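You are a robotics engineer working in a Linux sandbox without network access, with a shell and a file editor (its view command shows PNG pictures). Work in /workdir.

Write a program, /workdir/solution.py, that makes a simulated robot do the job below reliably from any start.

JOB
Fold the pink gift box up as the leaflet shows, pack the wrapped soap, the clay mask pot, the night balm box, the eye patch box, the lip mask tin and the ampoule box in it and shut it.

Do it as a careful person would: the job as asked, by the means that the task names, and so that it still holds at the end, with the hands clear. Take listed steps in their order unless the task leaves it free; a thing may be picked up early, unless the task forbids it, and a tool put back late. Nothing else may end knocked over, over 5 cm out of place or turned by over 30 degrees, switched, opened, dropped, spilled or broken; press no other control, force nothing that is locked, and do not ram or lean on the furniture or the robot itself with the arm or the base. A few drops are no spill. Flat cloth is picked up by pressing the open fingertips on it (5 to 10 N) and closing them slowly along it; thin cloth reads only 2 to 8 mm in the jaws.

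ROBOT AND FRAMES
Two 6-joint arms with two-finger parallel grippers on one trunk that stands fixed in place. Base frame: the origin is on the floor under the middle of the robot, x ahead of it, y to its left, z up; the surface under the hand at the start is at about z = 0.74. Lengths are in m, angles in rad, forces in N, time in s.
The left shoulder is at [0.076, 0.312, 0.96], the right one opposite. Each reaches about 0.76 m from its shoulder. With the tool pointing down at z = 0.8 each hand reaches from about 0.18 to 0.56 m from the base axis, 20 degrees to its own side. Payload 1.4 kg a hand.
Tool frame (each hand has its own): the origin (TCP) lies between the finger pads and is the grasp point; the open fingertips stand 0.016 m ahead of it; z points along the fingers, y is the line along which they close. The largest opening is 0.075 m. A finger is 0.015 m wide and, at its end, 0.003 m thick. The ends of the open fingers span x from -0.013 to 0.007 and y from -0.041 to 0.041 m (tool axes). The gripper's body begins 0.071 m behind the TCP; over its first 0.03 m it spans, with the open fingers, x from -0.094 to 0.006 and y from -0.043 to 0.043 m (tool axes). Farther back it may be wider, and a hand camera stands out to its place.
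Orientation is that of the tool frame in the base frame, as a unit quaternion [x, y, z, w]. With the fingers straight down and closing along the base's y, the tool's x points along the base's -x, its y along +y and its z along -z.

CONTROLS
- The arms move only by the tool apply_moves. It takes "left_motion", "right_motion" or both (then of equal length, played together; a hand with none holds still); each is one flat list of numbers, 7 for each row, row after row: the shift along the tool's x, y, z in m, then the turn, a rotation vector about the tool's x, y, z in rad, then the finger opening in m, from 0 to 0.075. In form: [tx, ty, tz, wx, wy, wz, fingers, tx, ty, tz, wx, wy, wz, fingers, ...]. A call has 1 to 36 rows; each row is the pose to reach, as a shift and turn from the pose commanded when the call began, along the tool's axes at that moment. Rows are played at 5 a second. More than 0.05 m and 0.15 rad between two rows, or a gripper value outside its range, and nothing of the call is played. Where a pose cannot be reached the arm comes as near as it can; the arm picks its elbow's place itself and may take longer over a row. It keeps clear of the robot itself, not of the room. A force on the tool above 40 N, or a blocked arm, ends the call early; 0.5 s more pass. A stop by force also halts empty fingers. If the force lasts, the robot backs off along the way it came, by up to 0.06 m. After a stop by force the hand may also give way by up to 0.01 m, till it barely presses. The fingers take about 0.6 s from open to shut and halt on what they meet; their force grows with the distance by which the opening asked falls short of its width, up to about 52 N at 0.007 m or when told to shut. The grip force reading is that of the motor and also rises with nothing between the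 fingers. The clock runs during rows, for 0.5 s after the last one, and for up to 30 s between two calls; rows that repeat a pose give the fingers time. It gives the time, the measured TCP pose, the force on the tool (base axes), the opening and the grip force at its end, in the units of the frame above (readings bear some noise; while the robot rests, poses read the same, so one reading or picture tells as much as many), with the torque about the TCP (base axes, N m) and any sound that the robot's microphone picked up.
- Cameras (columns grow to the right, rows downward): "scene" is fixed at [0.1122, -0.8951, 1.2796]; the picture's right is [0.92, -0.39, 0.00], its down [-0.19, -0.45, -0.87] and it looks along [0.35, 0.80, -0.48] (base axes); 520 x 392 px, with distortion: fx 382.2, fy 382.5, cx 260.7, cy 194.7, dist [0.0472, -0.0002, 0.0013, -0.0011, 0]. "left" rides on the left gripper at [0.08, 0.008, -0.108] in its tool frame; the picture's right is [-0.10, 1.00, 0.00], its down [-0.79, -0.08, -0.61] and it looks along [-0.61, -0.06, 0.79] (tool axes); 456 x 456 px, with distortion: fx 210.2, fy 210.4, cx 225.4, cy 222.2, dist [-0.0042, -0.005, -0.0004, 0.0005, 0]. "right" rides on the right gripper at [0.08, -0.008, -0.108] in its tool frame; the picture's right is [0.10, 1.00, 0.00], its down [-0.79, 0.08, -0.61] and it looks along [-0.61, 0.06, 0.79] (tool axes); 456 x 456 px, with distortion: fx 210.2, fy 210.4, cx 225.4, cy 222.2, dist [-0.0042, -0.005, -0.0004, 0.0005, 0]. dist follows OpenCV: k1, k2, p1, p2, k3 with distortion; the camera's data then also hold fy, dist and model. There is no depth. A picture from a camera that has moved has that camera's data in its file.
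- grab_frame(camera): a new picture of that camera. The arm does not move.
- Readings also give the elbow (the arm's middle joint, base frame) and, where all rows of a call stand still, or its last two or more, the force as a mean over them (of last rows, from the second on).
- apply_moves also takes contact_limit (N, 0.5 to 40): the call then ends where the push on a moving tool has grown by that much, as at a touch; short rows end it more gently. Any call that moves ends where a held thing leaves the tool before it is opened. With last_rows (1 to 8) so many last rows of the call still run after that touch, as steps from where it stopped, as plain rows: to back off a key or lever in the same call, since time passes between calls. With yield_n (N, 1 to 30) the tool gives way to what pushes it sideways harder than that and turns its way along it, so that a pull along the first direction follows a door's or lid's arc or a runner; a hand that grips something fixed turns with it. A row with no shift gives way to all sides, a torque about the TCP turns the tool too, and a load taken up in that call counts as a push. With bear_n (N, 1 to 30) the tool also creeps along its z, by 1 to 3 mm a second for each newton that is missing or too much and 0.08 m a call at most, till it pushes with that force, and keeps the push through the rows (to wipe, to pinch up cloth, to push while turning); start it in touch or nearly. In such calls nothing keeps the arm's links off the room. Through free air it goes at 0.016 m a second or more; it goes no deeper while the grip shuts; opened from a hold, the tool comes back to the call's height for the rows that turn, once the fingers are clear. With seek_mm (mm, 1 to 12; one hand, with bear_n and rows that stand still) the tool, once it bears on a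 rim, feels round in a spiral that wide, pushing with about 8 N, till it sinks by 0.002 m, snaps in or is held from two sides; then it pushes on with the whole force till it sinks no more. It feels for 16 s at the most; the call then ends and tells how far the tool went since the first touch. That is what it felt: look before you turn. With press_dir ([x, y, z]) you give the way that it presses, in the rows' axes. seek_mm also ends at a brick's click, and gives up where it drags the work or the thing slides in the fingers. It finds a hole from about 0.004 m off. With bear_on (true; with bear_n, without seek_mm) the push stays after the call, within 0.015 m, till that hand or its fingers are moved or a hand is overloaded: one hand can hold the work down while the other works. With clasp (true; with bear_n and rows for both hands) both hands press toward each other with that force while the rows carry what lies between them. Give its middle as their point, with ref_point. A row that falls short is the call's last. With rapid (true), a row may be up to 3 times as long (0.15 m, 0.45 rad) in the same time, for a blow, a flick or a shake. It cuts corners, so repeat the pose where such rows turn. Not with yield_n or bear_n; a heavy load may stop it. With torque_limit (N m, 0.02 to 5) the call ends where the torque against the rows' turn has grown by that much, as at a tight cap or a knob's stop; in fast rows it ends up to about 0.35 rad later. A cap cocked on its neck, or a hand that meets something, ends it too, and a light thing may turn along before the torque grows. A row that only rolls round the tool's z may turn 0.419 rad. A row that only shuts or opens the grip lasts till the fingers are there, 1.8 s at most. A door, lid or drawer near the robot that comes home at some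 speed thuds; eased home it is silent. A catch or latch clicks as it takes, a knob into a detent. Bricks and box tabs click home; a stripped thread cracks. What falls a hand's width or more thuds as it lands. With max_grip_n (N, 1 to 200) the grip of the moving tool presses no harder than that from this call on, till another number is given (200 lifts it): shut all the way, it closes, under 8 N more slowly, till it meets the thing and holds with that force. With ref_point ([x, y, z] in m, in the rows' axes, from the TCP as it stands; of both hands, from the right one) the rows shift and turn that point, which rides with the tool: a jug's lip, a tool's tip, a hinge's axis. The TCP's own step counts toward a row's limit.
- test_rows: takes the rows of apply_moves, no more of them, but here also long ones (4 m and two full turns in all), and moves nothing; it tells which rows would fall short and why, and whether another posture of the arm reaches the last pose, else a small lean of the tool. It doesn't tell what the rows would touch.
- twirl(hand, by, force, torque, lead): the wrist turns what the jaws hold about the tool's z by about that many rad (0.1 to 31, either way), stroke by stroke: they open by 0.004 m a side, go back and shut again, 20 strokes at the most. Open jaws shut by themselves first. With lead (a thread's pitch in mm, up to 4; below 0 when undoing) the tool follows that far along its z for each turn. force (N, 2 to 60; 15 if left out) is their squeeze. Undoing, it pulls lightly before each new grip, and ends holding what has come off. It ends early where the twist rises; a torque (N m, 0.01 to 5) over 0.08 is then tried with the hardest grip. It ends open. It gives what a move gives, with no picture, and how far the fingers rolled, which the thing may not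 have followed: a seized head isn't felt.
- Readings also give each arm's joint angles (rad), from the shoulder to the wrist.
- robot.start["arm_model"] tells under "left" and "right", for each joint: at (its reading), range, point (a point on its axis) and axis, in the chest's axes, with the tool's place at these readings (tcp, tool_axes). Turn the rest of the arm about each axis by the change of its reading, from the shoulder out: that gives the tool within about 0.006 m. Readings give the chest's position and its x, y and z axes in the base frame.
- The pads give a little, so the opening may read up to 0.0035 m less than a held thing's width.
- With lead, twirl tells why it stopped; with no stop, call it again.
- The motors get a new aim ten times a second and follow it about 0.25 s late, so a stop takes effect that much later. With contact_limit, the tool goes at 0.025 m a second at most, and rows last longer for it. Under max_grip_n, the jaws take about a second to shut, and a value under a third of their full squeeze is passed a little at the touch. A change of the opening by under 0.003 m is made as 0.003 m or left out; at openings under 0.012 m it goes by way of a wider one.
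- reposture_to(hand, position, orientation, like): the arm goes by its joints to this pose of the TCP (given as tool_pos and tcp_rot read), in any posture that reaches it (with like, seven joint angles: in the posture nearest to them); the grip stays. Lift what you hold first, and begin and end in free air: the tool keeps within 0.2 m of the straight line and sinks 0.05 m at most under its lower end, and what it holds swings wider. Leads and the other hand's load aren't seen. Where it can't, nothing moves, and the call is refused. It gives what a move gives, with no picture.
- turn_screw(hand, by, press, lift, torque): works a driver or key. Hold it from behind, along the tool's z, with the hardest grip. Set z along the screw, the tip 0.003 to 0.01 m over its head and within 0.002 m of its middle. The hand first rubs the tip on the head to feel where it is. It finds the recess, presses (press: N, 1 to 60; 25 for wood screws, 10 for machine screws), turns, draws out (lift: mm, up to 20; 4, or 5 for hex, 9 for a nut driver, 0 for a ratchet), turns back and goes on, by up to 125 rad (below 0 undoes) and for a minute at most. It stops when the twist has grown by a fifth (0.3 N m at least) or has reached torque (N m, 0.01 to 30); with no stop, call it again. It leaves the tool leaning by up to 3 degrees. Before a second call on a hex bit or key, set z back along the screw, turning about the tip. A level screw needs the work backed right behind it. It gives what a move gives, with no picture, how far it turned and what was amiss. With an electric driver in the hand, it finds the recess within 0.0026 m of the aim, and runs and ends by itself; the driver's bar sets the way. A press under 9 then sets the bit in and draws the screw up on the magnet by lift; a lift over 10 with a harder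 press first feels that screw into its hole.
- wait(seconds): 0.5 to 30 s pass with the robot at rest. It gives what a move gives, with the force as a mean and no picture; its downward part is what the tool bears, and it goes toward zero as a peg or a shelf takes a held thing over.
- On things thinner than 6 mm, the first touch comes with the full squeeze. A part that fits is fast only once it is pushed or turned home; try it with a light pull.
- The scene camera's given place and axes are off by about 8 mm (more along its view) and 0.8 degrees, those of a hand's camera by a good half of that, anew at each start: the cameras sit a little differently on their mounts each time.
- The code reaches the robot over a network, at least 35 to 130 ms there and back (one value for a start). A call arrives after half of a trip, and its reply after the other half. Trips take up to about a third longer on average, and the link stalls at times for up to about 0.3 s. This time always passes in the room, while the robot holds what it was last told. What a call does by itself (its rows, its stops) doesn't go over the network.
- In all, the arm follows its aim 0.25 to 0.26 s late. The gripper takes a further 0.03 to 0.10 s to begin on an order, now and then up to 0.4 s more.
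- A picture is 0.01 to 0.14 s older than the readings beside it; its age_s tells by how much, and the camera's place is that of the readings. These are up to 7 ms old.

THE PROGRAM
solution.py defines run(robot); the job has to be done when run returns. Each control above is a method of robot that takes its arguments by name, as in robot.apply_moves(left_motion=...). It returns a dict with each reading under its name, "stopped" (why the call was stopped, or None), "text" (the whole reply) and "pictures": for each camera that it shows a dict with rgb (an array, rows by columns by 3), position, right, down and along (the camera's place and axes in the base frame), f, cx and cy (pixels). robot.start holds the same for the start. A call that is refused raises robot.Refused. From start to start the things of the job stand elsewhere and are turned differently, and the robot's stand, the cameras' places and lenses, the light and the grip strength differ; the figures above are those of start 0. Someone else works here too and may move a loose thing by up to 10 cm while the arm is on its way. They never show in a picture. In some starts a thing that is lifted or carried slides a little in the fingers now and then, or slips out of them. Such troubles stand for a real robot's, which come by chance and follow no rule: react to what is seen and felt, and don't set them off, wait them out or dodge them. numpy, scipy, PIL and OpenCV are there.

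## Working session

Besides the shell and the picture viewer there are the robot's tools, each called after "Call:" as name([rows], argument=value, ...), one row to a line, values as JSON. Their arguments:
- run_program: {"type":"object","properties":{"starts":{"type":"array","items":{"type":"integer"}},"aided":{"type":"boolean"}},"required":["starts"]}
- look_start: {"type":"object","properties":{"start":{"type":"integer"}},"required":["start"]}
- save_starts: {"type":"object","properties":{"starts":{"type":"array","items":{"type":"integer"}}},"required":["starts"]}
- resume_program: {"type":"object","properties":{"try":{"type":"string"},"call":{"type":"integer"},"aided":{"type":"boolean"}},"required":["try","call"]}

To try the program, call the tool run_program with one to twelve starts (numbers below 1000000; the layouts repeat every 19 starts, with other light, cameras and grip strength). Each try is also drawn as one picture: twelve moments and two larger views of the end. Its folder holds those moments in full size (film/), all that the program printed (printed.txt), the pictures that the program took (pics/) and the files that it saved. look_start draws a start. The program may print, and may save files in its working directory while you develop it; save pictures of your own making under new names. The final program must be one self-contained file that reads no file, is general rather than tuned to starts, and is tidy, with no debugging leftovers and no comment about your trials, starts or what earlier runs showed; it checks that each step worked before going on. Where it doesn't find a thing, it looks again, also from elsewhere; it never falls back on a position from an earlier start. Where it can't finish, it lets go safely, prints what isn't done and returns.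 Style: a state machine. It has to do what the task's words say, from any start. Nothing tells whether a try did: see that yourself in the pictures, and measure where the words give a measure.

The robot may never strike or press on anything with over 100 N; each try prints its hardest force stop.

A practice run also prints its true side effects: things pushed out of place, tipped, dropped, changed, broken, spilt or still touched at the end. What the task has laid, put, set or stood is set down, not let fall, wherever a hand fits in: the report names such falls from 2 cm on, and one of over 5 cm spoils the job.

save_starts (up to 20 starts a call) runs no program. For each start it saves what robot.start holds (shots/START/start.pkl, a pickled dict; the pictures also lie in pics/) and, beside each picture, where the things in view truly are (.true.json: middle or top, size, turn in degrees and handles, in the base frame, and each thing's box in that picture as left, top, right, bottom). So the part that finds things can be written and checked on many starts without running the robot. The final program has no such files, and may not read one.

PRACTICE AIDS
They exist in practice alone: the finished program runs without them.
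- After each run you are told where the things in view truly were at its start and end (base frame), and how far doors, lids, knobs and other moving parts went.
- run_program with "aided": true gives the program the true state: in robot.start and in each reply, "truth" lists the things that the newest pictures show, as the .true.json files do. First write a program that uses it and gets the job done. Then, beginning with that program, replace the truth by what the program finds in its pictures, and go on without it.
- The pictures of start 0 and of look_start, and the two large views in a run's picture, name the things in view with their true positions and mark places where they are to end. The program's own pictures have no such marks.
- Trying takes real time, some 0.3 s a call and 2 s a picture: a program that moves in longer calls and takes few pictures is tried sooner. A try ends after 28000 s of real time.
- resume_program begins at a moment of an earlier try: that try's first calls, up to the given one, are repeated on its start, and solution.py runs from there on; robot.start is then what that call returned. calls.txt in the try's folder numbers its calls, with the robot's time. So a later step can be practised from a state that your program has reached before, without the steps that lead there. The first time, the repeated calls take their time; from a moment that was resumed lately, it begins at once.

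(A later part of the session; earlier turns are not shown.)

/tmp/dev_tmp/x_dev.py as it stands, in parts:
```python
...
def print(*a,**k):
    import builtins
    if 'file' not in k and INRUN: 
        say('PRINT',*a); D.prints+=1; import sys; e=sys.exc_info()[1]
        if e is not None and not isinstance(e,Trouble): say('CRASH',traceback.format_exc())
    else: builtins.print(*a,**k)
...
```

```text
truly, at the start (base frame, m): pink gift box middle [0.457, -0.307, 0.741], turned -175.0 degrees; wrapped soap middle [0.512, 0.141, 0.755], turned -94.0 degrees; pink gift box inside top [0.457, -0.308, 0.742], turned -175.0 degrees; clay mask pot middle [0.515, 0.051, 0.755], turned -77.0 degrees; night balm box middle [0.595, 0.053, 0.755], turned -95.0 degrees; eye patch box middle [0.432, 0.139, 0.754], turned -85.0 degrees; lip mask tin middle [0.435, 0.049, 0.753], turned -98.0 degrees; ampoule box middle [0.592, 0.143, 0.753], turned -86.0 degrees; pink gift box right front ear middle [0.328, -0.216, 0.741], turned to -0.0 degrees (shut 90.0, open 0.0); pink gift box right side middle [0.336, -0.317, 0.741], turned to 0.0 degrees (shut 90.0, open 0.0); pink gift box inner wall middle [0.444, -0.15, 0.741], turned to -0.0 degrees (shut 90.0, open 0.0); pink gift box wall top middle [0.447, -0.178, 0.741], turned to -0.0 degrees (shut 90.0, open 0.0); pink gift box front wall middle [0.449, -0.206, 0.741], turned to -0.0 degrees (shut 90.0, open 0.0); goods tray middle [0.513, 0.096, 0.747], turned -89.0 degrees; pink gift box right back ear middle [0.344, -0.416, 0.741], turned to 0.0 degrees (shut 90.0, open 0.0); pink gift box left front ear middle [0.57, -0.196, 0.741], turned to -0.0 degrees (shut 90.0, open 0.0)
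truly, at the end (base frame, m): pink gift box middle [0.433, -0.1, 0.741], turned 167.0 degrees; wrapped soap middle [0.373, -0.117, 0.753], turned -104.0 degrees; clay mask pot middle [0.387, -0.061, 0.753], turned -105.0 degrees; pink gift box right back ear middle [0.351, -0.155, 0.767], turned to 89.6 degrees (shut 90.0, open 0.0); pink gift box back wall middle [0.417, -0.173, 0.767], turned to 87.8 degrees (shut 90.0, open 0.0); pink gift box right lid wing middle [0.342, -0.082, 0.77], turned to 88.1 degrees (shut 90.0, open 0.0); pink gift box lid middle [0.432, -0.105, 0.79], turned to 94.6 degrees (shut 90.0, open 0.0); pink gift box right side middle [0.339, -0.078, 0.767], turned to 89.6 degrees (shut 90.0, open 0.0); pink gift box left side middle [0.526, -0.121, 0.767], turned to 91.1 degrees (shut 90.0, open 0.0); pink gift box wall top middle [0.449, -0.029, 0.793], turned to 88.2 degrees (shut 90.0, open 0.0); pink gift box lid flap middle [0.448, -0.035, 0.765], turned to 85.2 degrees (shut 90.0, open 0.0); pink gift box inner wall middle [0.449, -0.032, 0.768], turned to 91.0 degrees (shut 90.0, open 0.0); goods tray middle [0.512, 0.093, 0.747], turned -88.0 degrees; pink gift box front wall middle [0.45, -0.027, 0.767], turned to 89.5 degrees (shut 90.0, open 0.0)
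truly, parts that move: pink gift box right front ear turns from 90 (shut) to 0 (open) degrees: -0 at the start, -39.8 to 145.8 on the way, 89.6 at the end; pink gift box right side turns from 90 (shut) to 0 (open) degrees: 0 at the start, 0 to 157 on the way, 89.6 at the end; pink gift box inner wall turns from 90 (shut) to 0 (open) degrees: -0 at the start, -0.5 to 156.5 on the way, 91 at the end; pink gift box wall top turns from 90 (shut) to 0 (open) degrees: -0 at the start, -2 to 90 on the way, 88.2 at the end; pink gift box front wall turns from 90 (shut) to 0 (open) degrees: -0 at the start, -2.3 to 90.7 on the way, 89.5 at the end; pink gift box right back ear turns from 90 (shut) to 0 (open) degrees: 0 at the start, -40.2 to 172 on the way, 89.6 at the end; pink gift box left front ear turns from 90 (shut) to 0 (open) degrees: -0 at the start, -41.6 to 144.1 on the way, 89.6 at the end; pink gift box back wall turns from 90 (shut) to 0 (open) degrees: -0 at the start, -1.3 to 90.5 on the way, 87.8 at the end
fold the lid's wings and flap: the right hand was stopped: stopped in row 22 (right hand): the force on the tool passed its limit at 40 N (the readings are from after the stop); the commanded pose is now the measured one
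The box is packed and shut.

start 84: the program ran to its end; ended at 1501 s after 975 calls; force stops 0; side effects: none; picture: runs/086_start84/film.png
truly, at the start (base frame, m): pink gift box middle [0.49, -0.119, 0.741], turned 157.0 degrees; wrapped soap middle [0.626, 0.322, 0.755], turned -97.0 degrees; pink gift box inside top [0.49, -0.12, 0.742], turned 157.0 degrees; clay mask pot middle [0.624, 0.232, 0.755], turned -80.0 degrees; night balm box middle [0.704, 0.23, 0.755], turned -98.0 degrees; eye patch box middle [0.546, 0.324, 0.754], turned -88.0 degrees; lip mask tin middle [0.544, 0.234, 0.753], turned -101.0 degrees; ampoule box middle [0.706, 0.32, 0.753], turned -89.0 degrees; pink gift box right side middle [0.378, -0.072, 0.741], turned to -0.0 degrees (shut 90.0, open 0.0); pink gift box right back ear middle [0.34, -0.165, 0.741], turned to 0.0 degrees (shut 90.0, open 0.0); pink gift box right front ear middle [0.417, 0.021, 0.741], turned to -0.0 degrees (shut 90.0, open 0.0); pink gift box right lid wing middle [0.309, -0.261, 0.741], turned to 0.0 degrees (shut 90.0, open 0.0); pink gift box back wall middle [0.452, -0.212, 0.741], turned to -0.0 degrees (shut 90.0, open 0.0); pink gift box front wall middle [0.529, -0.026, 0.741], turned to -0.0 degrees (shut 90.0, open 0.0); pink gift box wall top middle [0.54, 0.0, 0.741], turned to 0.0 degrees (shut 90.0, open 0.0); pink gift box lid middle [0.414, -0.302, 0.741], turned to -0.0 degrees (shut 90.0, open 0.0)
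truly, at the end (base frame, m): pink gift box middle [0.464, -0.072, 0.741], turned 168.0 degrees; wrapped soap middle [0.405, -0.092, 0.753], turned 78.0 degrees; clay mask pot middle [0.423, -0.031, 0.753], turned -61.0 degrees; pink gift box right back ear middle [0.383, -0.128, 0.766], turned to 91.2 degrees (shut 90.0, open 0.0); pink gift box back wall middle [0.449, -0.146, 0.767], turned to 87.9 degrees (shut 90.0, open 0.0); pink gift box right lid wing middle [0.374, -0.056, 0.771], turned to 93.7 degrees (shut 90.0, open 0.0); pink gift box right side middle [0.37, -0.052, 0.767], turned to 90.9 degrees (shut 90.0, open 0.0); pink gift box lid middle [0.463, -0.077, 0.791], turned to 93.7 degrees (shut 90.0, open 0.0); goods tray middle [0.625, 0.277, 0.747], turned -92.0 degrees
truly, parts that move: pink gift box right side turns from 90 (shut) to 0 (open) degrees: -0 at the start, -0 to 160.1 on the way, 90.9 at the end; pink gift box right back ear turns from 90 (shut) to 0 (open) degrees: 0 at the start, -51 to 172 on the way, 91.2 at the end; pink gift box right front ear turns from 90 (shut) to 0 (open) degrees: -0 at the start, -50.6 to 143.3 on the way, 89.6 at the end; pink gift box right lid wing turns from 90 (shut) to 0 (open) degrees: 0 at the start, 0 to 172 on the way, 93.7 at the end; pink gift box back wall turns from 90 (shut) to 0 (open) degrees: -0 at the start, -2.1 to 90.5 on the way, 87.9 at the end; pink gift box front wall turns from 90 (shut) to 0 (open) degrees: -0 at the start, -2.3 to 90.5 on the way, 89.5 at the end; pink gift box wall top turns from 90 (shut) to 0 (open) degrees: 0 at the start, -0.4 to 96.6 on the way, 94.5 at the end; pink gift box lid turns from 90 (shut) to 0 (open) degrees: -0 at the start, -2 to 93.7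 on the way, 93.7 at the end
raise the sides: there is no room for the next stroke
The box is packed and shut.

start 85: the program ran to its end; ended at 1403 s after 894 calls; force stops 0; side effects: none; picture: runs/086_start85/film.png
truly, at the start (base frame, m): pink gift box middle [0.409, -0.27, 0.741], turned 173.0 degrees; wrapped soap middle [0.524, 0.125, 0.755], turned -103.0 degrees; pink gift box inside top [0.409, -0.271, 0.742], turned 173.0 degrees; clay mask pot middle [0.512, 0.036, 0.755], turned -86.0 degrees; night balm box middle [0.591, 0.025, 0.755], turned -104.0 degrees; eye patch box middle [0.445, 0.136, 0.754], turned -94.0 degrees; lip mask tin middle [0.433, 0.047, 0.753], turned -107.0 degrees; ampoule box middle [0.604, 0.114, 0.753], turned -95.0 degrees; pink gift box right front ear middle [0.3, -0.155, 0.741], turned to -0.0 degrees (shut 90.0, open 0.0); pink gift box right side middle [0.288, -0.256, 0.741], turned to 0.0 degrees (shut 90.0, open 0.0); pink gift box inner wall middle [0.427, -0.114, 0.741], turned to 0.0 degrees (shut 90.0, open 0.0); pink gift box wall top middle [0.424, -0.142, 0.741], turned to -0.0 degrees (shut 90.0, open 0.0); pink gift box front wall middle [0.421, -0.17, 0.741], turned to -0.0 degrees (shut 90.0, open 0.0); pink gift box right back ear middle [0.277, -0.356, 0.741], turned to 0.0 degrees (shut 90.0, open 0.0); pink gift box left front ear middle [0.542, -0.184, 0.741], turned to -0.0 degrees (shut 90.0, open 0.0); pink gift box back wall middle [0.398, -0.37, 0.741], turned to -0.0 degrees (shut 90.0, open 0.0)
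truly, at the end (base frame, m): pink gift box middle [0.334, -0.109, 0.741], turned -180.0 degrees; clay mask pot middle [0.281, -0.076, 0.753], turned -27.0 degrees; night balm box middle [0.391, -0.077, 0.753], turned -90.0 degrees; lip mask tin middle [0.333, -0.075, 0.751], turned -123.0 degrees; pink gift box back wall middle [0.334, -0.184, 0.767], turned to 87.9 degrees (shut 90.0, open 0.0); pink gift box lid middle [0.334, -0.114, 0.79], turned to 94.6 degrees (shut 90.0, open 0.0); pink gift box right lid wing middle [0.243, -0.112, 0.77], turned to 94.1 degrees (shut 90.0, open 0.0); pink gift box right side middle [0.238, -0.109, 0.767], turned to 90.8 degrees (shut 90.0, open 0.0); pink gift box left side middle [0.429, -0.108, 0.767], turned to 91.2 degrees (shut 90.0, open 0.0); pink gift box wall top middle [0.334, -0.036, 0.793], turned to 87.5 degrees (shut 90.0, open 0.0); pink gift box lid flap middle [0.334, -0.042, 0.765], turned to 85.3 degrees (shut 90.0, open 0.0); pink gift box inner wall middle [0.334, -0.039, 0.768], turned to 91.7 degrees (shut 90.0, open 0.0); pink gift box front wall middle [0.334, -0.034, 0.767], turned to 89.5 degrees (shut 90.0, open 0.0); goods tray middle [0.518, 0.081, 0.747], turned -98.0 degrees
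truly, parts that move: pink gift box right front ear turns from 90 (shut) to 0 (open) degrees: -0 at the start, -46.5 to 142.1 on the way, 89.6 at the end; pink gift box right side turns from 90 (shut) to 0 (open) degrees: 0 at the start, 0 to 158.9 on the way, 90.8 at the end; pink gift box inner wall turns from 90 (shut) to 0 (open) degrees: 0 at the start, 0 to 156.5 on the way, 91.7 at the end; pink gift box wall top turns from 90 (shut) to 0 (open) degrees: -0 at the start, -1.8 to 89.4 on the way, 87.5 at the end; pink gift box front wall turns from 90 (shut) to 0 (open) degrees: -0 at the start, -1.4 to 91.3 on the way, 89.5 at the end; pink gift box right back ear turns from 90 (shut) to 0 (open) degrees: 0 at the start, -46.9 to 172 on the way, 91 at the end; pink gift box left front ear turns from 90 (shut) to 0 (open) degrees: -0 at the start, -28.7 to 144.3 on the way, 89.6 at the end; pink gift box back wall turns from 90 (shut) to 0 (open) degrees: -0 at the start, -1.5 to 90.5 on the way, 87.9 at the end
The box is packed and shut.

start 86: the program ran to its end; ended at 1889 s after 1206 calls; force stops 0; side effects: none; picture: runs/086_start86/film.png
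truly, at the start (base frame, m): pink gift box middle [0.428, -0.233, 0.741], turned 166.0 degrees; wrapped soap middle [0.551, 0.161, 0.755], turned -92.0 degrees; pink gift box inside top [0.427, -0.234, 0.742], turned 166.0 degrees; clay mask pot middle [0.556, 0.071, 0.755], turned -75.0 degrees; night balm box middle [0.636, 0.075, 0.755], turned -93.0 degrees; eye patch box middle [0.471, 0.157, 0.754], turned -83.0 degrees; lip mask tin middle [0.476, 0.067, 0.753], turned -96.0 degrees; ampoule box middle [0.631, 0.165, 0.753], turned -84.0 degrees; pink gift box right front ear middle [0.334, -0.105, 0.741], turned to -0.0 degrees (shut 90.0, open 0.0); pink gift box right side middle [0.309, -0.203, 0.741], turned to -0.0 degrees (shut 90.0, open 0.0); pink gift box front wall middle [0.452, -0.135, 0.741], turned to -0.0 degrees (shut 90.0, open 0.0); pink gift box wall top middle [0.459, -0.108, 0.741], turned to -0.0 degrees (shut 90.0, open 0.0); pink gift box inner wall middle [0.466, -0.081, 0.741], turned to -0.0 degrees (shut 90.0, open 0.0); pink gift box right back ear middle [0.285, -0.3, 0.741], turned to 0.0 degrees (shut 90.0, open 0.0); pink gift box back wall middle [0.403, -0.331, 0.741], turned to -0.0 degrees (shut 90.0, open 0.0); pink gift box right lid wing middle [0.269, -0.401, 0.741], turned to 0.0 degrees (shut 90.0, open 0.0)
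truly, at the end (base frame, m): pink gift box middle [0.387, -0.109, 0.741], turned 170.0 degrees; clay mask pot middle [0.337, -0.076, 0.753], turned -158.0 degrees; night balm box middle [0.445, -0.093, 0.753], turned 169.0 degrees; lip mask tin middle [0.391, -0.082, 0.751], turned -46.0 degrees; pink gift box back wall middle [0.375, -0.184, 0.767], turned to 87.9 degrees (shut 90.0, open 0.0); pink gift box lid middle [0.386, -0.115, 0.79], turned to 94.5 degrees (shut 90.0, open 0.0); pink gift box right lid wing middle [0.297, -0.097, 0.77], turned to 93.5 degrees (shut 90.0, open 0.0); pink gift box right side middle [0.293, -0.093, 0.767], turned to 91.5 degrees (shut 90.0, open 0.0); pink gift box left side middle [0.482, -0.125, 0.767], turned to 89.6 degrees (shut 90.0, open 0.0); pink gift box wall top middle [0.399, -0.038, 0.793], turned to 88.6 degrees (shut 90.0, open 0.0); pink gift box lid flap middle [0.398, -0.044, 0.765], turned to 85.4 degrees (shut 90.0, open 0.0); pink gift box inner wall middle [0.399, -0.04, 0.768], turned to 90.6 degrees (shut 90.0, open 0.0); pink gift box front wall middle [0.4, -0.035, 0.767], turned to 89.5 degrees (shut 90.0, open 0.0); goods tray middle [0.554, 0.116, 0.747], turned -87.0 degrees
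truly, parts that move: pink gift box right front ear turns from 90 (shut) to 0 (open) degrees: -0 at the start, -45.1 to 143.7 on the way, 89.6 at the end; pink gift box right side turns from 90 (shut) to 0 (open) degrees: -0 at the start, -0 to 158.4 on the way, 91.5 at the end; pink gift box front wall turns from 90 (shut) to 0 (open) degrees: -0 at the start, -1.6 to 93.6 on the way, 89.5 at the end; pink gift box wall top turns from 90 (shut) to 0 (open) degrees: -0 at the start, -1.7 to 90.5 on the way, 88.6 at the end; pink gift box inner wall turns from 90 (shut) to 0 (open) degrees: -0 at the start, -0 to 156.5 on the way, 90.6 at the end; pink gift box right back ear turns from 90 (shut) to 0 (open) degrees: 0 at the start, -45.6 to 172 on the way, 89.6 at the end; pink gift box back wall turns from 90 (shut) to 0 (open) degrees: -0 at the start, -2.8 to 90.5 on the way, 87.9 at the end; pink gift box right lid wing turns from 90 (shut) to 0 (open) degrees: 0 at the start, 0 to 172 on the way, 93.5 at the end
fold the front wall over: the left hand was stopped: out of reach
fold the lid's wings and flap: the right hand was stopped: out of reach
The box is packed and shut.

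start 87: the program ran to its end; ended at 1410 s after 908 calls; force stops 0; side effects: none; picture: runs/086_start87/film.png
truly, at the start (base frame, m): pink gift box middle [0.401, -0.216, 0.741], turned -167.0 degrees; wrapped soap middle [0.509, 0.158, 0.755], turned -96.0 degrees; pink gift box inside top [0.401, -0.217, 0.742], turned -167.0 degrees; clay mask pot middle [0.508, 0.068, 0.755], turned -79.0 degrees; night balm box middle [0.588, 0.068, 0.755], turned -97.0 degrees; eye patch box middle [0.429, 0.159, 0.754], turned -87.0 degrees; lip mask tin middle [0.428, 0.069, 0.753], turned -100.0 degrees; ampoule box middle [0.589, 0.158, 0.753], turned -88.0 degrees; pink gift box right front ear middle [0.26, -0.144, 0.741], turned to -0.0 degrees (shut 90.0, open 0.0); pink gift box inner wall middle [0.366, -0.063, 0.741], turned to 0.0 degrees (shut 90.0, open 0.0); pink gift box wall top middle [0.373, -0.09, 0.741], turned to -0.0 degrees (shut 90.0, open 0.0); pink gift box front wall middle [0.379, -0.118, 0.741], turned to -0.0 degrees (shut 90.0, open 0.0); pink gift box right side middle [0.282, -0.243, 0.741], turned to 0.0 degrees (shut 90.0, open 0.0); goods tray middle [0.509, 0.113, 0.747], turned -91.0 degrees; pink gift box left front ear middle [0.497, -0.09, 0.741], turned to -0.0 degrees (shut 90.0, open 0.0); pink gift box right back ear middle [0.304, -0.34, 0.741], turned to 0.0 degrees (shut 90.0, open 0.0)
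truly, at the end (base frame, m): pink gift box middle [0.31, -0.098, 0.741], turned 179.0 degrees; pink gift box back wall middle [0.308, -0.174, 0.767], turned to 88.0 degrees (shut 90.0, open 0.0); pink gift box lid middle [0.31, -0.104, 0.79], turned to 94.2 degrees (shut 90.0, open 0.0); pink gift box right lid wing middle [0.22, -0.099, 0.77], turned to 98.5 degrees (shut 90.0, open 0.0); pink gift box right side middle [0.214, -0.097, 0.767], turned to 90.3 degrees (shut 90.0, open 0.0); pink gift box left side middle [0.406, -0.1, 0.767], turned to 90.0 degrees (shut 90.0, open 0.0); pink gift box wall top middle [0.311, -0.026, 0.793], turned to 87.9 degrees (shut 90.0, open 0.0); pink gift box lid flap middle [0.311, -0.032, 0.765], turned to 85.7 degrees (shut 90.0, open 0.0); pink gift box inner wall middle [0.311, -0.029, 0.768], turned to 91.3 degrees (shut 90.0, open 0.0); pink gift box front wall middle [0.311, -0.023, 0.767], turned to 89.5 degrees (shut 90.0, open 0.0); goods tray middle [0.509, 0.113, 0.747], turned -91.0 degrees
truly, parts that move: pink gift box right front ear turns from 90 (shut) to 0 (open) degrees: -0 at the start, -38.1 to 144.3 on the way, 89.6 at the end; pink gift box inner wall turns from 90 (shut) to 0 (open) degrees: 0 at the start, -0.1 to 156.4 on the way, 91.3 at the end; pink gift box wall top turns from 90 (shut) to 0 (open) degrees: -0 at the start, -0.2 to 89.7 on the way, 87.9 at the end; pink gift box front wall turns from 90 (shut) to 0 (open) degrees: -0 at the start, -1.3 to 91.6 on the way, 89.5 at the end; pink gift box right side turns from 90 (shut) to 0 (open) degrees: 0 at the start, 0 to 156.5 on the way, 90.3 at the end; pink gift box left front ear turns from 90 (shut) to 0 (open) degrees: -0 at the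 start, -33.1 to 146.4 on the way, 89.6 at the end; pink gift box right back ear turns from 90 (shut) to 0 (open) degrees: 0 at the start, -38.4 to 172 on the way, 92.2 at the end; pink gift box back wall turns from 90 (shut) to 0 (open) degrees: -0 at the start, -0.8 to 90.5 on the way, 88 at the end
The box is packed and shut.

start 88: the program ran to its end; ended at 1321 s after 867 calls; force stops 0; side effects: none; picture: runs/086_start88/film.png
truly, at the start (base frame, m): pink gift box middle [0.396, -0.145, 0.741], turned 174.0 degrees; wrapped soap middle [0.52, 0.223, 0.755], turned -95.0 degrees; pink gift box inside top [0.396, -0.146, 0.742], turned 174.0 degrees; clay mask pot middle [0.52, 0.133, 0.755], turned -78.0 degrees; night balm box middle [0.6, 0.133, 0.755], turned -96.0 degrees; eye patch box middle [0.44, 0.223, 0.754], turned -86.0 degrees; lip mask tin middle [0.44, 0.133, 0.753], turned -99.0 degrees; ampoule box middle [0.6, 0.223, 0.753], turned -87.0 degrees; pink gift box right front ear middle [0.285, -0.032, 0.741], turned to -0.0 degrees (shut 90.0, open 0.0); pink gift box right side middle [0.274, -0.133, 0.741], turned to 0.0 degrees (shut 90.0, open 0.0); pink gift box front wall middle [0.406, -0.045, 0.741], turned to -0.0 degrees (shut 90.0, open 0.0); pink gift box wall top middle [0.409, -0.017, 0.741], turned to -0.0 degrees (shut 90.0, open 0.0); pink gift box inner wall middle [0.412, 0.011, 0.741], turned to -0.0 degrees (shut 90.0, open 0.0); pink gift box right back ear middle [0.264, -0.232, 0.741], turned to 0.0 degrees (shut 90.0, open 0.0); goods tray middle [0.52, 0.178, 0.747], turned -90.0 degrees; pink gift box back wall middle [0.385, -0.245, 0.741], turned to -0.0 degrees (shut 90.0,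 open 0.0)
truly, at the end (base frame, m): pink gift box middle [0.341, -0.032, 0.741], turned -178.0 degrees; pink gift box back wall middle [0.344, -0.108, 0.767], turned to 87.8 degrees (shut 90.0, open 0.0); pink gift box wall top middle [0.338, 0.04, 0.793], turned to 88.1 degrees (shut 90.0, open 0.0); pink gift box right lid wing middle [0.25, -0.038, 0.771], turned to 95.1 degrees (shut 90.0, open 0.0); pink gift box lid middle [0.341, -0.038, 0.791], turned to 93.5 degrees (shut 90.0, open 0.0); goods tray middle [0.52, 0.178, 0.747], turned -90.0 degrees; pink gift box right side middle [0.245, -0.036, 0.767], turned to 90.5 degrees (shut 90.0, open 0.0); pink gift box front wall middle [0.338, 0.043, 0.767], turned to 89.5 degrees (shut 90.0, open 0.0); pink gift box inner wall middle [0.338, 0.038, 0.768], turned to 91.1 degrees (shut 90.0, open 0.0); pink gift box lid flap middle [0.338, 0.034, 0.768], turned to 86.4 degrees (shut 90.0, open 0.0); pink gift box left side middle [0.436, -0.028, 0.767], turned to 91.5 degrees (shut 90.0, open 0.0)
truly, parts that move: pink gift box right front ear turns from 90 (shut) to 0 (open) degrees: -0 at the start, -46.3 to 143.3 on the way, 89.6 at the end; pink gift box right side turns from 90 (shut) to 0 (open) degrees: 0 at the start, 0 to 158.9 on the way, 90.5 at the end; pink gift box front wall turns from 90 (shut) to 0 (open) degrees: -0 at the start, -1.9 to 90.7 on the way, 89.5 at the end; pink gift box wall top turns from 90 (shut) to 0 (open) degrees: -0 at the start, -1.9 to 89.9 on the way, 88.1 at the end; pink gift box inner wall turns from 90 (shut) to 0 (open) degrees: -0 at the start, -0.2 to 156.5 on the way, 91.1 at the end; pink gift box right back ear turns from 90 (shut) to 0 (open) degrees: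 0 at the start, -46.7 to 172 on the way, 90.3 at the end; pink gift box back wall turns from 90 (shut) to 0 (open) degrees: -0 at the start, -1 to 90.5 on the way, 87.8 at the end; pink gift box left side turns from 90 (shut) to 0 (open) degrees: 0 at the start, 0 to 156.6 on the way, 91.5 at the end
fold the lid's wings and flap: the right hand was stopped: out of reach
The box is packed and shut.

start 91: the program ran to its end; ended at 1519 s after 926 calls; force stops 0; side effects: none; picture: runs/086_start91/film.png
truly, at the start (base frame, m): pink gift box middle [0.496, -0.226, 0.741], turned 176.0 degrees; wrapped soap middle [0.625, 0.176, 0.755], turned -103.0 degrees; pink gift box inside top [0.496, -0.227, 0.742], turned 176.0 degrees; clay mask pot middle [0.614, 0.087, 0.755], turned -86.0 degrees; night balm box middle [0.693, 0.076, 0.755], turned -104.0 degrees; eye patch box middle [0.546, 0.186, 0.754], turned -94.0 degrees; lip mask tin middle [0.534, 0.097, 0.753], turned -107.0 degrees; ampoule box middle [0.705, 0.165, 0.753], turned -95.0 degrees; pink gift box right front ear middle [0.382, -0.116, 0.741], turned to -0.0 degrees (shut 90.0, open 0.0); pink gift box right side middle [0.375, -0.217, 0.741], turned to 0.0 degrees (shut 90.0, open 0.0); pink gift box front wall middle [0.504, -0.126, 0.741], turned to -0.0 degrees (shut 90.0, open 0.0); pink gift box wall top middle [0.506, -0.097, 0.741], turned to -0.0 degrees (shut 90.0, open 0.0); pink gift box right back ear middle [0.368, -0.317, 0.741], turned to 0.0 degrees (shut 90.0, open 0.0); pink gift box inner wall middle [0.508, -0.07, 0.741], turned to -0.0 degrees (shut 90.0, open 0.0); pink gift box back wall middle [0.489, -0.327, 0.741], turned to -0.0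 degrees (shut 90.0, open 0.0); pink gift box right lid wing middle [0.369, -0.418, 0.741], turned to 0.0 degrees (shut 90.0, open 0.0)
truly, at the end (base frame, m): pink gift box middle [0.422, -0.052, 0.741], turned 179.0 degrees; clay mask pot middle [0.367, -0.025, 0.753], turned -162.0 degrees; night balm box middle [0.476, -0.027, 0.753], turned 89.0 degrees; pink gift box back wall middle [0.42, -0.128, 0.767], turned to 87.8 degrees (shut 90.0, open 0.0); pink gift box right lid wing middle [0.33, -0.053, 0.77], turned to 91.7 degrees (shut 90.0, open 0.0); pink gift box right side middle [0.327, -0.05, 0.767], turned to 91.5 degrees (shut 90.0, open 0.0); pink gift box lid middle [0.422, -0.057, 0.79], turned to 94.4 degrees (shut 90.0, open 0.0); pink gift box wall top middle [0.423, 0.021, 0.793], turned to 87.2 degrees (shut 90.0, open 0.0); pink gift box front wall middle [0.423, 0.023, 0.767], turned to 89.5 degrees (shut 90.0, open 0.0); pink gift box inner wall middle [0.423, 0.018, 0.768], turned to 92.0 degrees (shut 90.0, open 0.0); pink gift box lid flap middle [0.423, 0.014, 0.765], turned to 85.4 degrees (shut 90.0, open 0.0)
truly, parts that move: pink gift box right front ear turns from 90 (shut) to 0 (open) degrees: -0 at the start, -63.8 to 144 on the way, 89.6 at the end; pink gift box right side turns from 90 (shut) to 0 (open) degrees: 0 at the start, 0 to 163.4 on the way, 91.5 at the end; pink gift box front wall turns from 90 (shut) to 0 (open) degrees: -0 at the start, -1.6 to 93.9 on the way, 89.5 at the end; pink gift box wall top turns from 90 (shut) to 0 (open) degrees: -0 at the start, -1.8 to 89.6 on the way, 87.2 at the end; pink gift box right back ear turns from 90 (shut) to 0 (open) degrees: 0 at the start, -64.3 to 172 on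 the way, 90.7 at the end; pink gift box inner wall turns from 90 (shut) to 0 (open) degrees: -0 at the start, -0 to 156.4 on the way, 92 at the end; pink gift box back wall turns from 90 (shut) to 0 (open) degrees: -0 at the start, -1.4 to 90.6 on the way, 87.8 at the end; pink gift box right lid wing turns from 90 (shut) to 0 (open) degrees: 0 at the start, 0 to 172 on the way, 91.7 at the end
The box is packed and shut.
```

```bash
cd /workdir; mkdir -p bak_086; cp dev/p[1-9]*_*.py bak_086/; cp solution.py bak_086/solution_tidy.py; ls runs/086_start80 runs/086_start80/pics | head -30; ls runs/086_start80/pics | wc -l; head -5 runs/086_start80/calls.txt | cut -c1-300; cat dev/y.sh; cat /tmp/inside.py; wc -l dev/x_dev.py
```

```text
runs/086_start80:
calls.txt
film
film.png
pics
printed.txt
solution.py

runs/086_start80/pics:
000_left.json
000_left.png
000_right.json
000_right.png
000_scene.json
000_scene.png
001_left.json
001_left.png
002_right.json
002_right.png
003_scene.json
003_scene.png
005_right.json
005_right.png
006_scene.json
006_scene.png
010_left.json
010_left.png
011_scene.json
011_scene.png
033_right.json
344
1 0.1 s grab_frame
2 0.3 s grab_frame
3 0.5 s grab_frame
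4 3.0 s apply_moves
5 3.2 s grab_frame
#!/bin/bash
# usage: y.sh < experiment  (all tidy parts + harness + main(rig))
cd /workdir; cat dev/p[1-9]*_*.py dev/x_dev.py - > solution.py; python3 -m py_compile solution.py
# for each run: the hand picture from over the box that shows the goods just before shutting, and the last one
import json,glob,re,sys,numpy as np,cv2
from PIL import Image
ims=[]
for R in sorted(glob.glob('/workdir/runs/%s_start*'%sys.argv[1]),key=lambda s:int(s.split('start')[-1])):
    fs=sorted((f for f in glob.glob(R+'/pics/*.png') if 'scene' not in f),key=lambda f:int(f.split('/')[-1].split('_')[0]))
    def rich(f):
        a=np.log(cv2.GaussianBlur(np.array(Image.open(f).convert('RGB')).astype(np.float32),(0,0),1.5)+4); t=a[...,::2]-a[...,1:2]
        return sum(min(((np.hypot(*(t-c).transpose(2,0,1))<0.2)&(a.mean(2)>3)).sum(),300) for c in ((0.95,0.08),(-0.32,0.45),(0.21,-1.05),(0.28,0.45),(-0.45,-0.45)))
    tail=fs[-9:]; sc=[rich(f) for f in tail]; best=max(range(len(tail)),key=lambda k:(min(sc[k],1300),k))
    o=[]
    for f in (tail[best],fs[-1]):
        a=np.array(Image.open(f).convert('RGB'))[:300,40:416]; a=(255*(a/255)**0.75).astype(np.uint8); a=cv2.resize(a,(282,225)); cv2.putText(a,R.split('start')[-1]+' '+f.split('/')[-1][:-4],(3,15),0,0.5,(255,255,0),1); o.append(a)
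    ims.append(np.hstack(o))
while len(ims)%3: ims.append(0*ims[0])
Image.fromarray(np.vstack([np.hstack(ims[r:r+3]) for r in range(0,len(ims),3)])).save('/tmp/a.png')
150 dev/x_dev.py
```

```bash
cd /workdir; cat dev/x_dev.py
```

```text
# ---- development harness
import pickle, os, copy, time, io, inspect, traceback
np.set_printoptions(linewidth=220,suppress=True,precision=3)
INRUN='runs' in os.getcwd()
LOG=open('log.txt','w') if INRUN else None
NAMES={'right side':'near','left side':'far','front wall':'front','wall top':'top','inner wall':'inner','back wall':'back','lid':'lid','lid flap':'flap','right lid wing':'near wing','left lid wing':'far wing','right front ear':'near front ear','left front ear':'far front ear','right back ear':'near back ear','left back ear':'far back ear'}
ITEMS=['wrapped soap','clay mask pot','night balm box','eye patch box','lip mask tin','ampoule box']
CHEAT=False; RESUME=None; UNTIL=None; MAXT=3000; MAXFAIL=4
class D:
    n=0; log={}; T={}; fresh=[]; tag=''; prints=0; fails=0
class Enough(BaseException): pass
def say(*a): print(f'#{D.n}',*a,file=LOG,flush=True)
def print(*a,**k):
    import builtins
    if 'file' not in k and INRUN: 
        say('PRINT',*a); D.prints+=1; import sys; e=sys.exc_info()[1]
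        if e is not None and not isinstance(e,Trouble): say('CRASH',traceback.format_exc())
    else: builtins.print(*a,**k)
_call=Rig.call
def _note(rig,r):
    if r.get('truth'): D.fresh=[t['name'].replace('pink gift box ','') for t in r['truth']]
    for t in r.get('truth') or []: D.T[t['name'].replace('pink gift box ','')]=t
    D.log[D.n]=dict(last={k:v for k,v in rig.reading.items() if k not in('pictures','truth','arm_model')},T=dict(D.T),fresh=list(D.fresh),pics=dict(r.get('pictures') or {}),tag=D.tag,aim={h:a.aim for h,a in rig.arms.items()},mem={'tag':D.tag})
def _logged(rig,name,**kw):
    if rig.reading['time']>MAXT: raise Enough('time')
    r=_call(rig,name,**kw); D.n+=1; _note(rig,r)
    if name not in('grab_frame','test_rows'):
        f=inspect.currentframe().f_back; who=[]
        while f and len(who)<2:
            if f.f_code.co_name not in('move','call','main','run','<module>','<genexpr>','_perform') and not (f.f_code.co_name=='play' and isinstance(f.f_locals.get('self'),Arm)): who.append(f.f_code.co_name)
            f=f.f_back
        for h in HANDS:
            if h+'_motion' in kw: st(rig.arms[h],'  '+'<'.join(who))
    if name=='apply_moves' and 'out of reach' in r['text']: say('SHORT',[x for x in r['text'].split('\n') if 'out of reach' in x][0][55:])
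    if r.get('stopped'): say('STOP',r['stopped'][:110])
    if r.get('heard'): say('SOUND',r['heard'])
    return r
Rig.call=_logged
def truebox():
    b=D.T['pink gift box']; return Box(b['centre'][0],b['centre'][1],np.radians((b['yaw']+360)%360-180),{v:np.radians(D.T[k]['now']) for k,v in NAMES.items() if k in D.T})
def short(n): return ''.join(w[0] if i or ' ' in n else w for i,w in enumerate(n.split()))
def truth():
    if 'pink gift box' not in D.T: return ''
    b=D.T['pink gift box']
    return f"[{b['centre'][0]*1000:.0f} {b['centre'][1]*1000:.0f} {(b['centre'][2]-0.741)*1000:.0f} y{(b['yaw']+360)%360-180:.0f} t{b['tilt']}] "+' '.join(f"{short(v)}={D.T[k]['now']:.0f}" for k,v in NAMES.items() if k in D.fresh and abs(D.T[k]['now'])>0.7)
def st(arm,tag=''):
    T=arm.tool(); say(tag,arm.hand[0],'tip',((carry(T,TIP)-[0,0,TABLE])*1000).round().astype(int),'err',((carry(T,TIP)-carry(arm.goal,TIP))*1000).round().astype(int),f"w {arm.get('gripper_width')*1000:.1f} g {arm.get('grip_force'):.0f} F",np.round(arm.get('force')).astype(int),truth())
class _P(pickle.Pickler):
    def persistent_id(s,o): return o.__name__ if isinstance(o,type) and globals().get(o.__name__) is o and o.__module__==__name__ else None
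class _U(pickle.Unpickler):
    def persistent_load(s,i): return globals()[i]
def Pick(o):
    f=io.BytesIO(); _P(f).dump(o); return f.getvalue()
def Unpick(b): return _U(io.BytesIO(b)).load()
def snap(job):
    rig=job.rig; robot=rig.robot; keep=rig.reading; rig.robot=None
    rig.reading={k:v for k,v in keep.items() if k not in('pictures','truth')}
    D.log[D.n]['state']=Pick(job); rig.robot=robot; rig.reading=keep
_turn=Job.take_turn
def _take_turn(job):
    if UNTIL and job.waiting[0][1]==UNTIL: raise Enough('until')
    snap(job); D.tag=job.waiting[0][1]; say('TURN',D.tag,job.turns,f"t={job.rig.reading['time']:.0f}"); before=D.prints; _turn(job)
    D.fails=D.fails+1 if D.prints>before else 0
    if D.fails>=MAXFAIL: raise Enough('troubles')
Job.take_turn=_take_turn
_perform0=perform
def _perform(rig,plan,kinds,*a,**k):
    def told(box,*kind):
        s=plan(box,*kind)
        if box.x!=0: say('STROKE',type(s).__name__,[n for n in PANELS if s.outcomes and n in s.outcomes[0][0]],kind)
        return s
    t=time.time(); ok=_perform0(rig,told,kinds,*a,**k)
    if not ok: say('NOROOM',f'{time.time()-t:.0f}s')
    return ok
perform=_perform
_slide=Rig.slide
def _logged_slide(rig,goal):
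    say('SLIDE','by %.0f %.0f %.0f'%tuple((goal-rig.estimate.mean[:3])*[1000,1000,57.3]),'haul' if rig.handles() else 'drag'); _slide(rig,goal)
Rig.slide=_logged_slide
def main(job): job.run()
def run(robot):
    if robot.start.get('time',9)>1:
        L=pickle.load(open('/workdir/states/%s.pkl'%os.getcwd().split('_')[-1],'rb')); D.n=max(L); e=L[D.n]; D.T=dict(e['T']); D.fresh=e['fresh']
        D.log=L; job=Unpick(e['state']); job.rig.robot=robot; job.rig.left.laden=job.rig.right.laden=False; job.waiting=list(Job.STATES[-len(job.waiting):])
    else:
        job=Job(robot); _note(job.rig,robot.start); D.log[0]['start']={k:v for k,v in robot.start.items() if k!='pictures'}
    try: main(job)
    except (Trouble,Enough) as e: say('END',repr(e))
    except Exception: say('CRASH',traceback.format_exc())
    finally: say('FIN',f"t={job.rig.reading['time']:.0f}",truth()); pickle.dump(D.log,open('log.pkl','wb'))
_update=Estimate.update
def _logged_update(E,views,groups=(),least=0.52):
    before=Pick((E,[(v.camera,v.given,v.pivot,v.gain,np.packbits(v.free>0)) for v in views],list(groups))); t=time.time()
    mean0,cov0=E.mean.copy(),E.cov.copy()
    ok=_update(E,views,groups,least); D.log[D.n].setdefault('updates',[]).append(before); o=''
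    if 'pink gift box' in D.T:
        b=truebox(); c=carry(E.box.frame(),[0,0.002,0]); o=f"err {np.array([(c[0]-b.x)*1000,(c[1]-b.y)*1000,np.degrees(E.mean[2]-b.yaw)]).round(1)} "
        o+=' '.join(f"{short(v)} {E.angle(v):.0f}/{D.T[k]['now']:.0f}{'' if k in D.fresh else '?'}" if k in D.T else f"{short(v)} {E.angle(v):.0f}/-" for k,v in NAMES.items() if abs(E.angle(v))>2.5 or abs(D.T.get(k,{}).get('now',0))>2.5)
    else: o=' '.join(f"{short(v)} {E.angle(v):.0f}" for v in NAMES.values() if abs(E.angle(v))>2.5)
    bad=False
    if 'pink gift box' in D.T and D.n>0:
        wrong=[v for k,v in NAMES.items() if k in D.fresh and v not in('top','inner') and abs(E.angle(v)-D.T[k]['now'])>10]
        bad=not ok or wrong or np.hypot(c[0]-b.x,c[1]-b.y)>0.013 or ('inner wall' in D.fresh and abs(E.angle('top')+E.angle('inner')-np.degrees(b.folds['top']+b.folds['inner']))>14)
    say('GLANCE' if inspect.currentframe().f_back.f_code.co_name=='glance' else 'LOOK','BAD' if bad else 'good',ok,f'{E.agreement:.2f} at {E.mean[0]:.3f} {E.mean[1]:.3f} {np.degrees(E.mean[2]):.0f}',o,f'{time.time()-t:.1f}s')
    if bad and CHEAT:
        E.mean,E.cov=mean0,cov0
        c=carry(b.frame(),[0,-0.002,0]); E.place(Box(c[0],c[1],b.yaw),0.003)
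        for k,v in NAMES.items():
            if k in D.fresh: E.assume(v,np.radians(D.T[k]['now']),0.03)
        return True
    return ok
Estimate.update=_logged_update
def tv(*names):
    inv={v:k for k,v in NAMES.items()}
    return ' '.join(f"{short(n)}={D.T[inv[n]]['now']:.1f}{'' if inv[n] in D.fresh else '?'}" for n in names if inv[n] in D.T)
def local(arm):
    return (carry(inverse(truebox().frame()),carry(arm.tool(),TIP))*1000+[0,2,0]).round().astype(int)
def item_err(it):
    t=D.T.get(it.name)
    if t is None: return ''
    T=it.place; dy=(math.degrees(math.atan2(T[1,0],T[0,0]))-t['yaw']+it.period/2)%it.period-it.period/2
    return f"{it.name[:3]} {(T[0,3]-t['centre'][0])*1000:.0f},{(T[1,3]-t['centre'][1])*1000:.0f}"+('' if it.is_round else f",{dy:.0f}")+('' if it.name in D.fresh else '?')
def item_true(it):
    t=D.T.get(it.name)
    if t is None or 'pink gift box' not in D.T: return ''
    c=carry(inverse(truebox().frame()),t['centre'])*1000+[0,2,0]
    return f"{it.name[:3]} true uvz {c.round().astype(int)} yaw {(t['yaw']-D.T['pink gift box']['yaw'])%180:.0f} tilt {t['tilt']}"
_notice=Item.notice
def _logged_notice(it,view,sought):
    ok=_notice(it,view,sought)
    if ok: D.seen.append(item_err(it) or it.name[:3])
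    return ok
Item.notice=_logged_notice
_behold=Packer.behold
def _logged_behold(P,arm,item,sought=None):
    D.seen=[]; before=[(i.place,i.lost) for i in P.items]; ok=_behold(P,arm,item,sought)
    D.log[D.n]['behold']=(arm.hand,before,D.lastview.pose,np.packbits(D.lastview.free>0))
    say('SEE',inspect.currentframe().f_back.f_code.co_name,item.name[:3],ok,'|',' | '.join(D.seen),'||',item_true(item)); return ok
Packer.behold=_logged_behold
_view=Rig.view
def _logged_view(rig,camera):
    D.lastview=_view(rig,camera); return D.lastview
Rig.view=_logged_view
_fetch=Packer.fetch
def _logged_fetch(P,item,grip,put):
    say('FETCH',item.name,grip.arm.hand,grip.kind[1:],f'w{grip.width*1000:.0f}','seat %.0f %.0f %.0f'%tuple((put.seat[:3,3]-[0,0,FLOOR])*1000) if put.seat is not None else 'spot %.2f %.2f'%tuple(put.spot[:2,3]),f'{put.cost:.1f}')
    return _fetch(P,item,grip,put)
Packer.fetch=_logged_fetch
```

```bash
cd /workdir; cat > /tmp/tail.py <<'EOF'
# usage: tail.py RUN from to [cols] [scale]: hand pictures of a tidy run
import glob,sys,numpy as np,cv2
R='/workdir/runs/'+sys.argv[1]; a,b=int(sys.argv[2]),int(sys.argv[3]); cols=int(sys.argv[4]) if len(sys.argv)>4 else 6; S=int(sys.argv[5]) if len(sys.argv)>5 else 260
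cams=sys.argv[6] if len(sys.argv)>6 else 'left right'
fs=[f for f in sorted(glob.glob(R+'/pics/*.png'),key=lambda f:int(f.split('/')[-1].split('_')[0])) if a<=int(f.split('/')[-1].split('_')[0])<=b and f.split('_')[-1][:-4] in cams]
ims=[]
for f in fs:
    i=cv2.imread(f); i=(255*(i/255)**0.7).astype(np.uint8); i=cv2.resize(i,(S,S),interpolation=cv2.INTER_AREA); cv2.putText(i,f.split('/')[-1][:-4],(3,15),0,0.5,(0,255,255),1); ims.append(i)
while len(ims)%cols: ims.append(0*ims[0])
cv2.imwrite('/tmp/a.png',np.vstack([np.hstack(ims[r:r+cols]) for r in range(0,len(ims),cols)])); print(len(fs))
EOF
ls runs/086_start80/pics/*.png | sed 's#.*/##;s/.png//' | sort -n | tail -62 | tr '\n' ' '; python3 /tmp/tail.py 086_start80 700 890 6 260
```

```text
671_right 672_scene 674_right 675_scene 690_right 691_scene 693_right 694_scene 710_right 711_scene 713_right 714_scene 725_right 726_scene 734_right 735_scene 747_right 748_scene 764_right 765_scene 767_scene 769_left 771_scene 773_left 775_left 777_left 782_left 783_scene 790_left 792_left 796_left 801_left 802_scene 808_left 810_left 813_left 818_left 819_scene 825_left 835_right 836_scene 838_left 841_left 847_left 848_scene 854_left 859_right 862_right 865_left 869_left 880_left 884_right 887_right 893_right 894_scene 900_right 903_right 904_scene 915_left 916_scene 941_right 942_scene 32
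```

View /tmp/a.png

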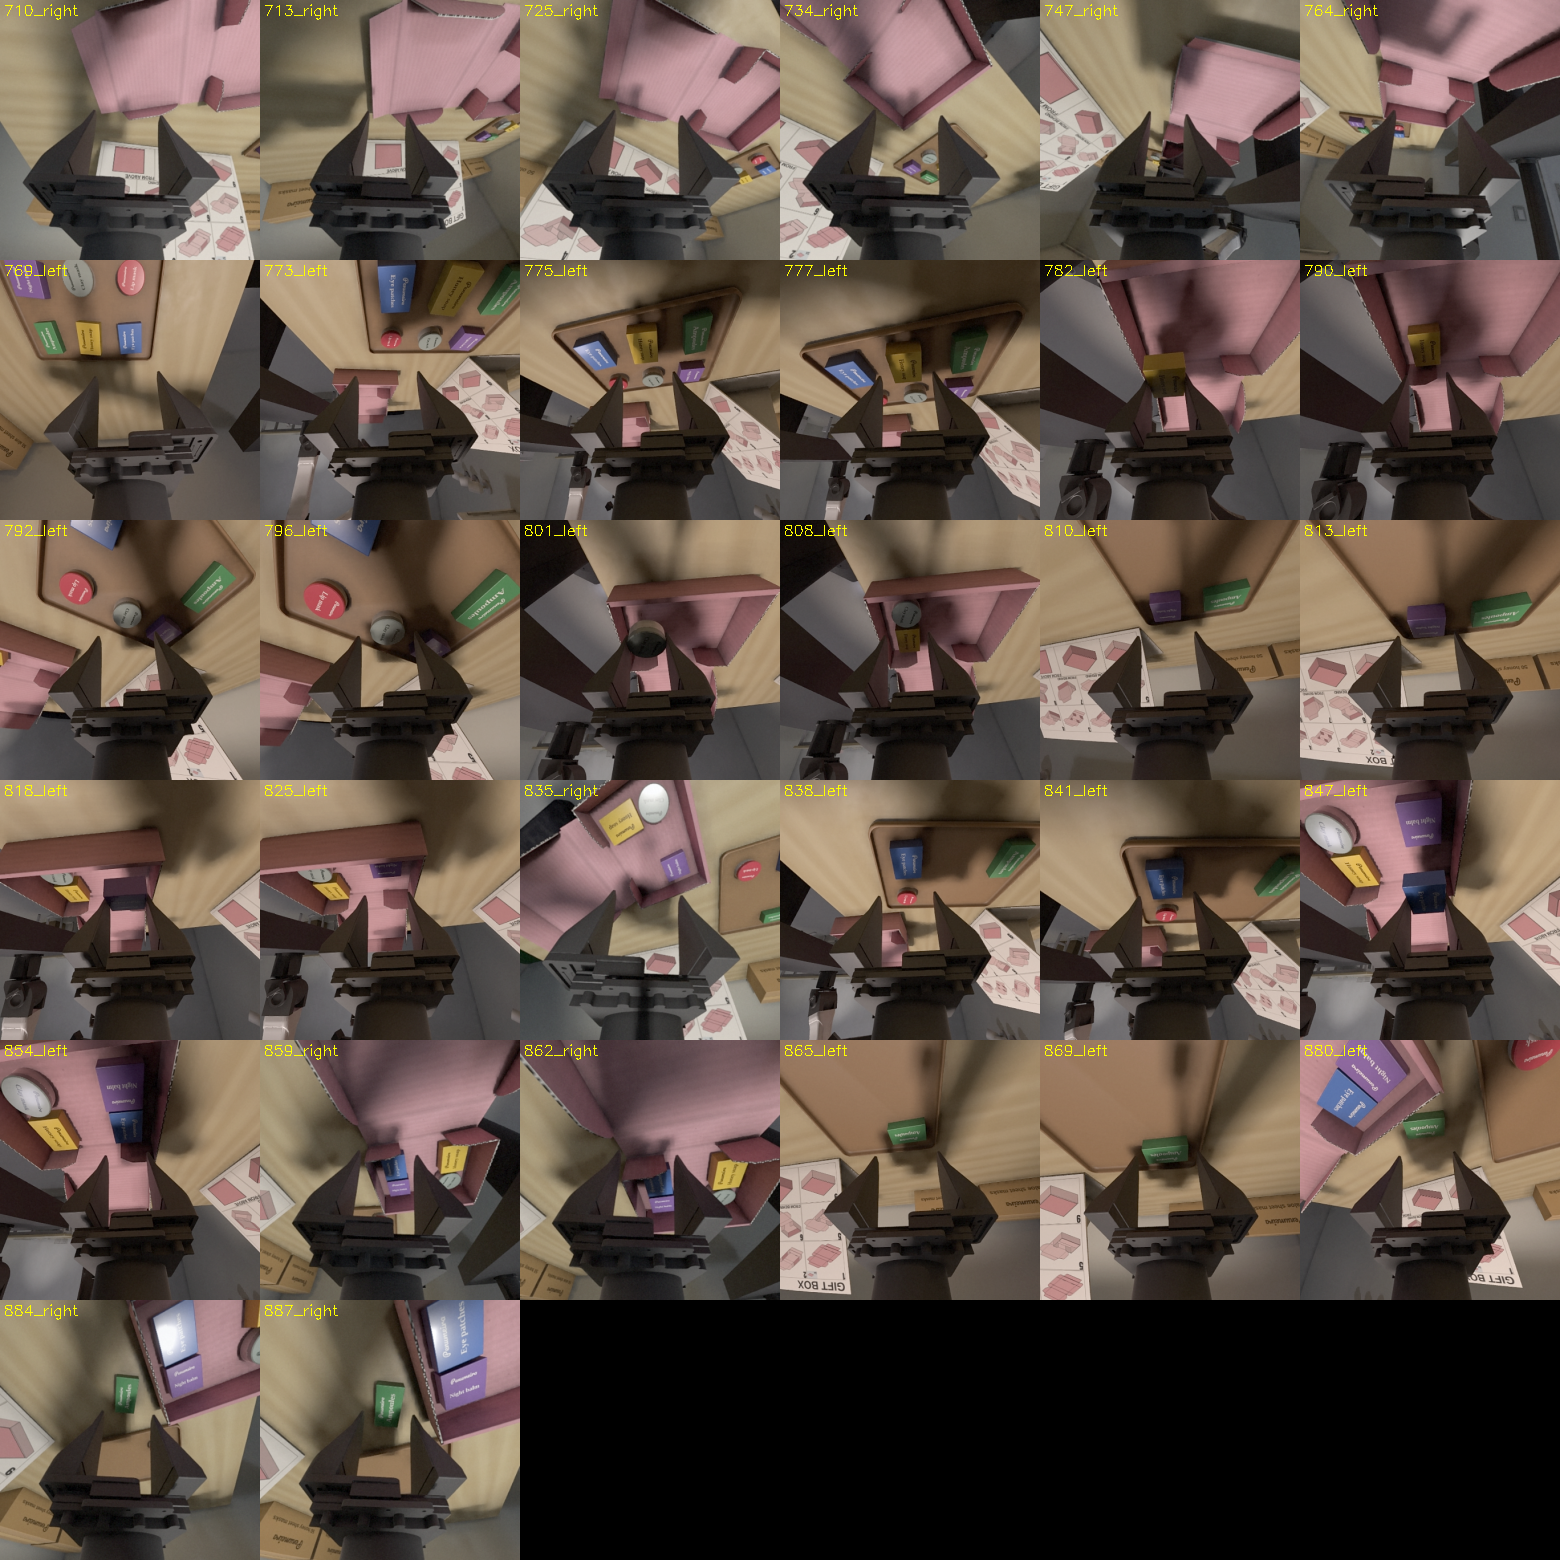

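```bash
cd /workdir; ls runs/086_start78/pics/*.png | sed 's#.*/##;s/.png//' | sort -n | awk -F_ '$1>720 && $1<1010' | tr '\n' ' '; python3 /tmp/tail.py 086_start78 790 1010 6 260
```

```text
729_right 730_scene 738_right 739_scene 741_right 742_scene 761_right 762_scene 764_right 765_scene 779_right 780_scene 782_right 783_scene 798_right 799_scene 801_right 802_scene 814_right 815_scene 824_right 825_scene 836_right 837_scene 852_right 853_scene 855_scene 857_left 859_scene 861_left 863_left 865_left 867_left 870_left 875_left 876_scene 883_left 885_left 888_left 893_left 894_scene 900_left 902_left 906_left 911_left 912_scene 918_left 920_left 923_left 928_left 929_scene 936_left 938_left 941_left 946_left 947_scene 953_left 961_right 962_scene 964_scene 966_left 972_right 973_scene 975_scene 977_left 983_right 984_scene 986_scene 988_left 994_right 995_scene 997_scene 999_left 1005_right 1006_scene 1008_scene 40
```

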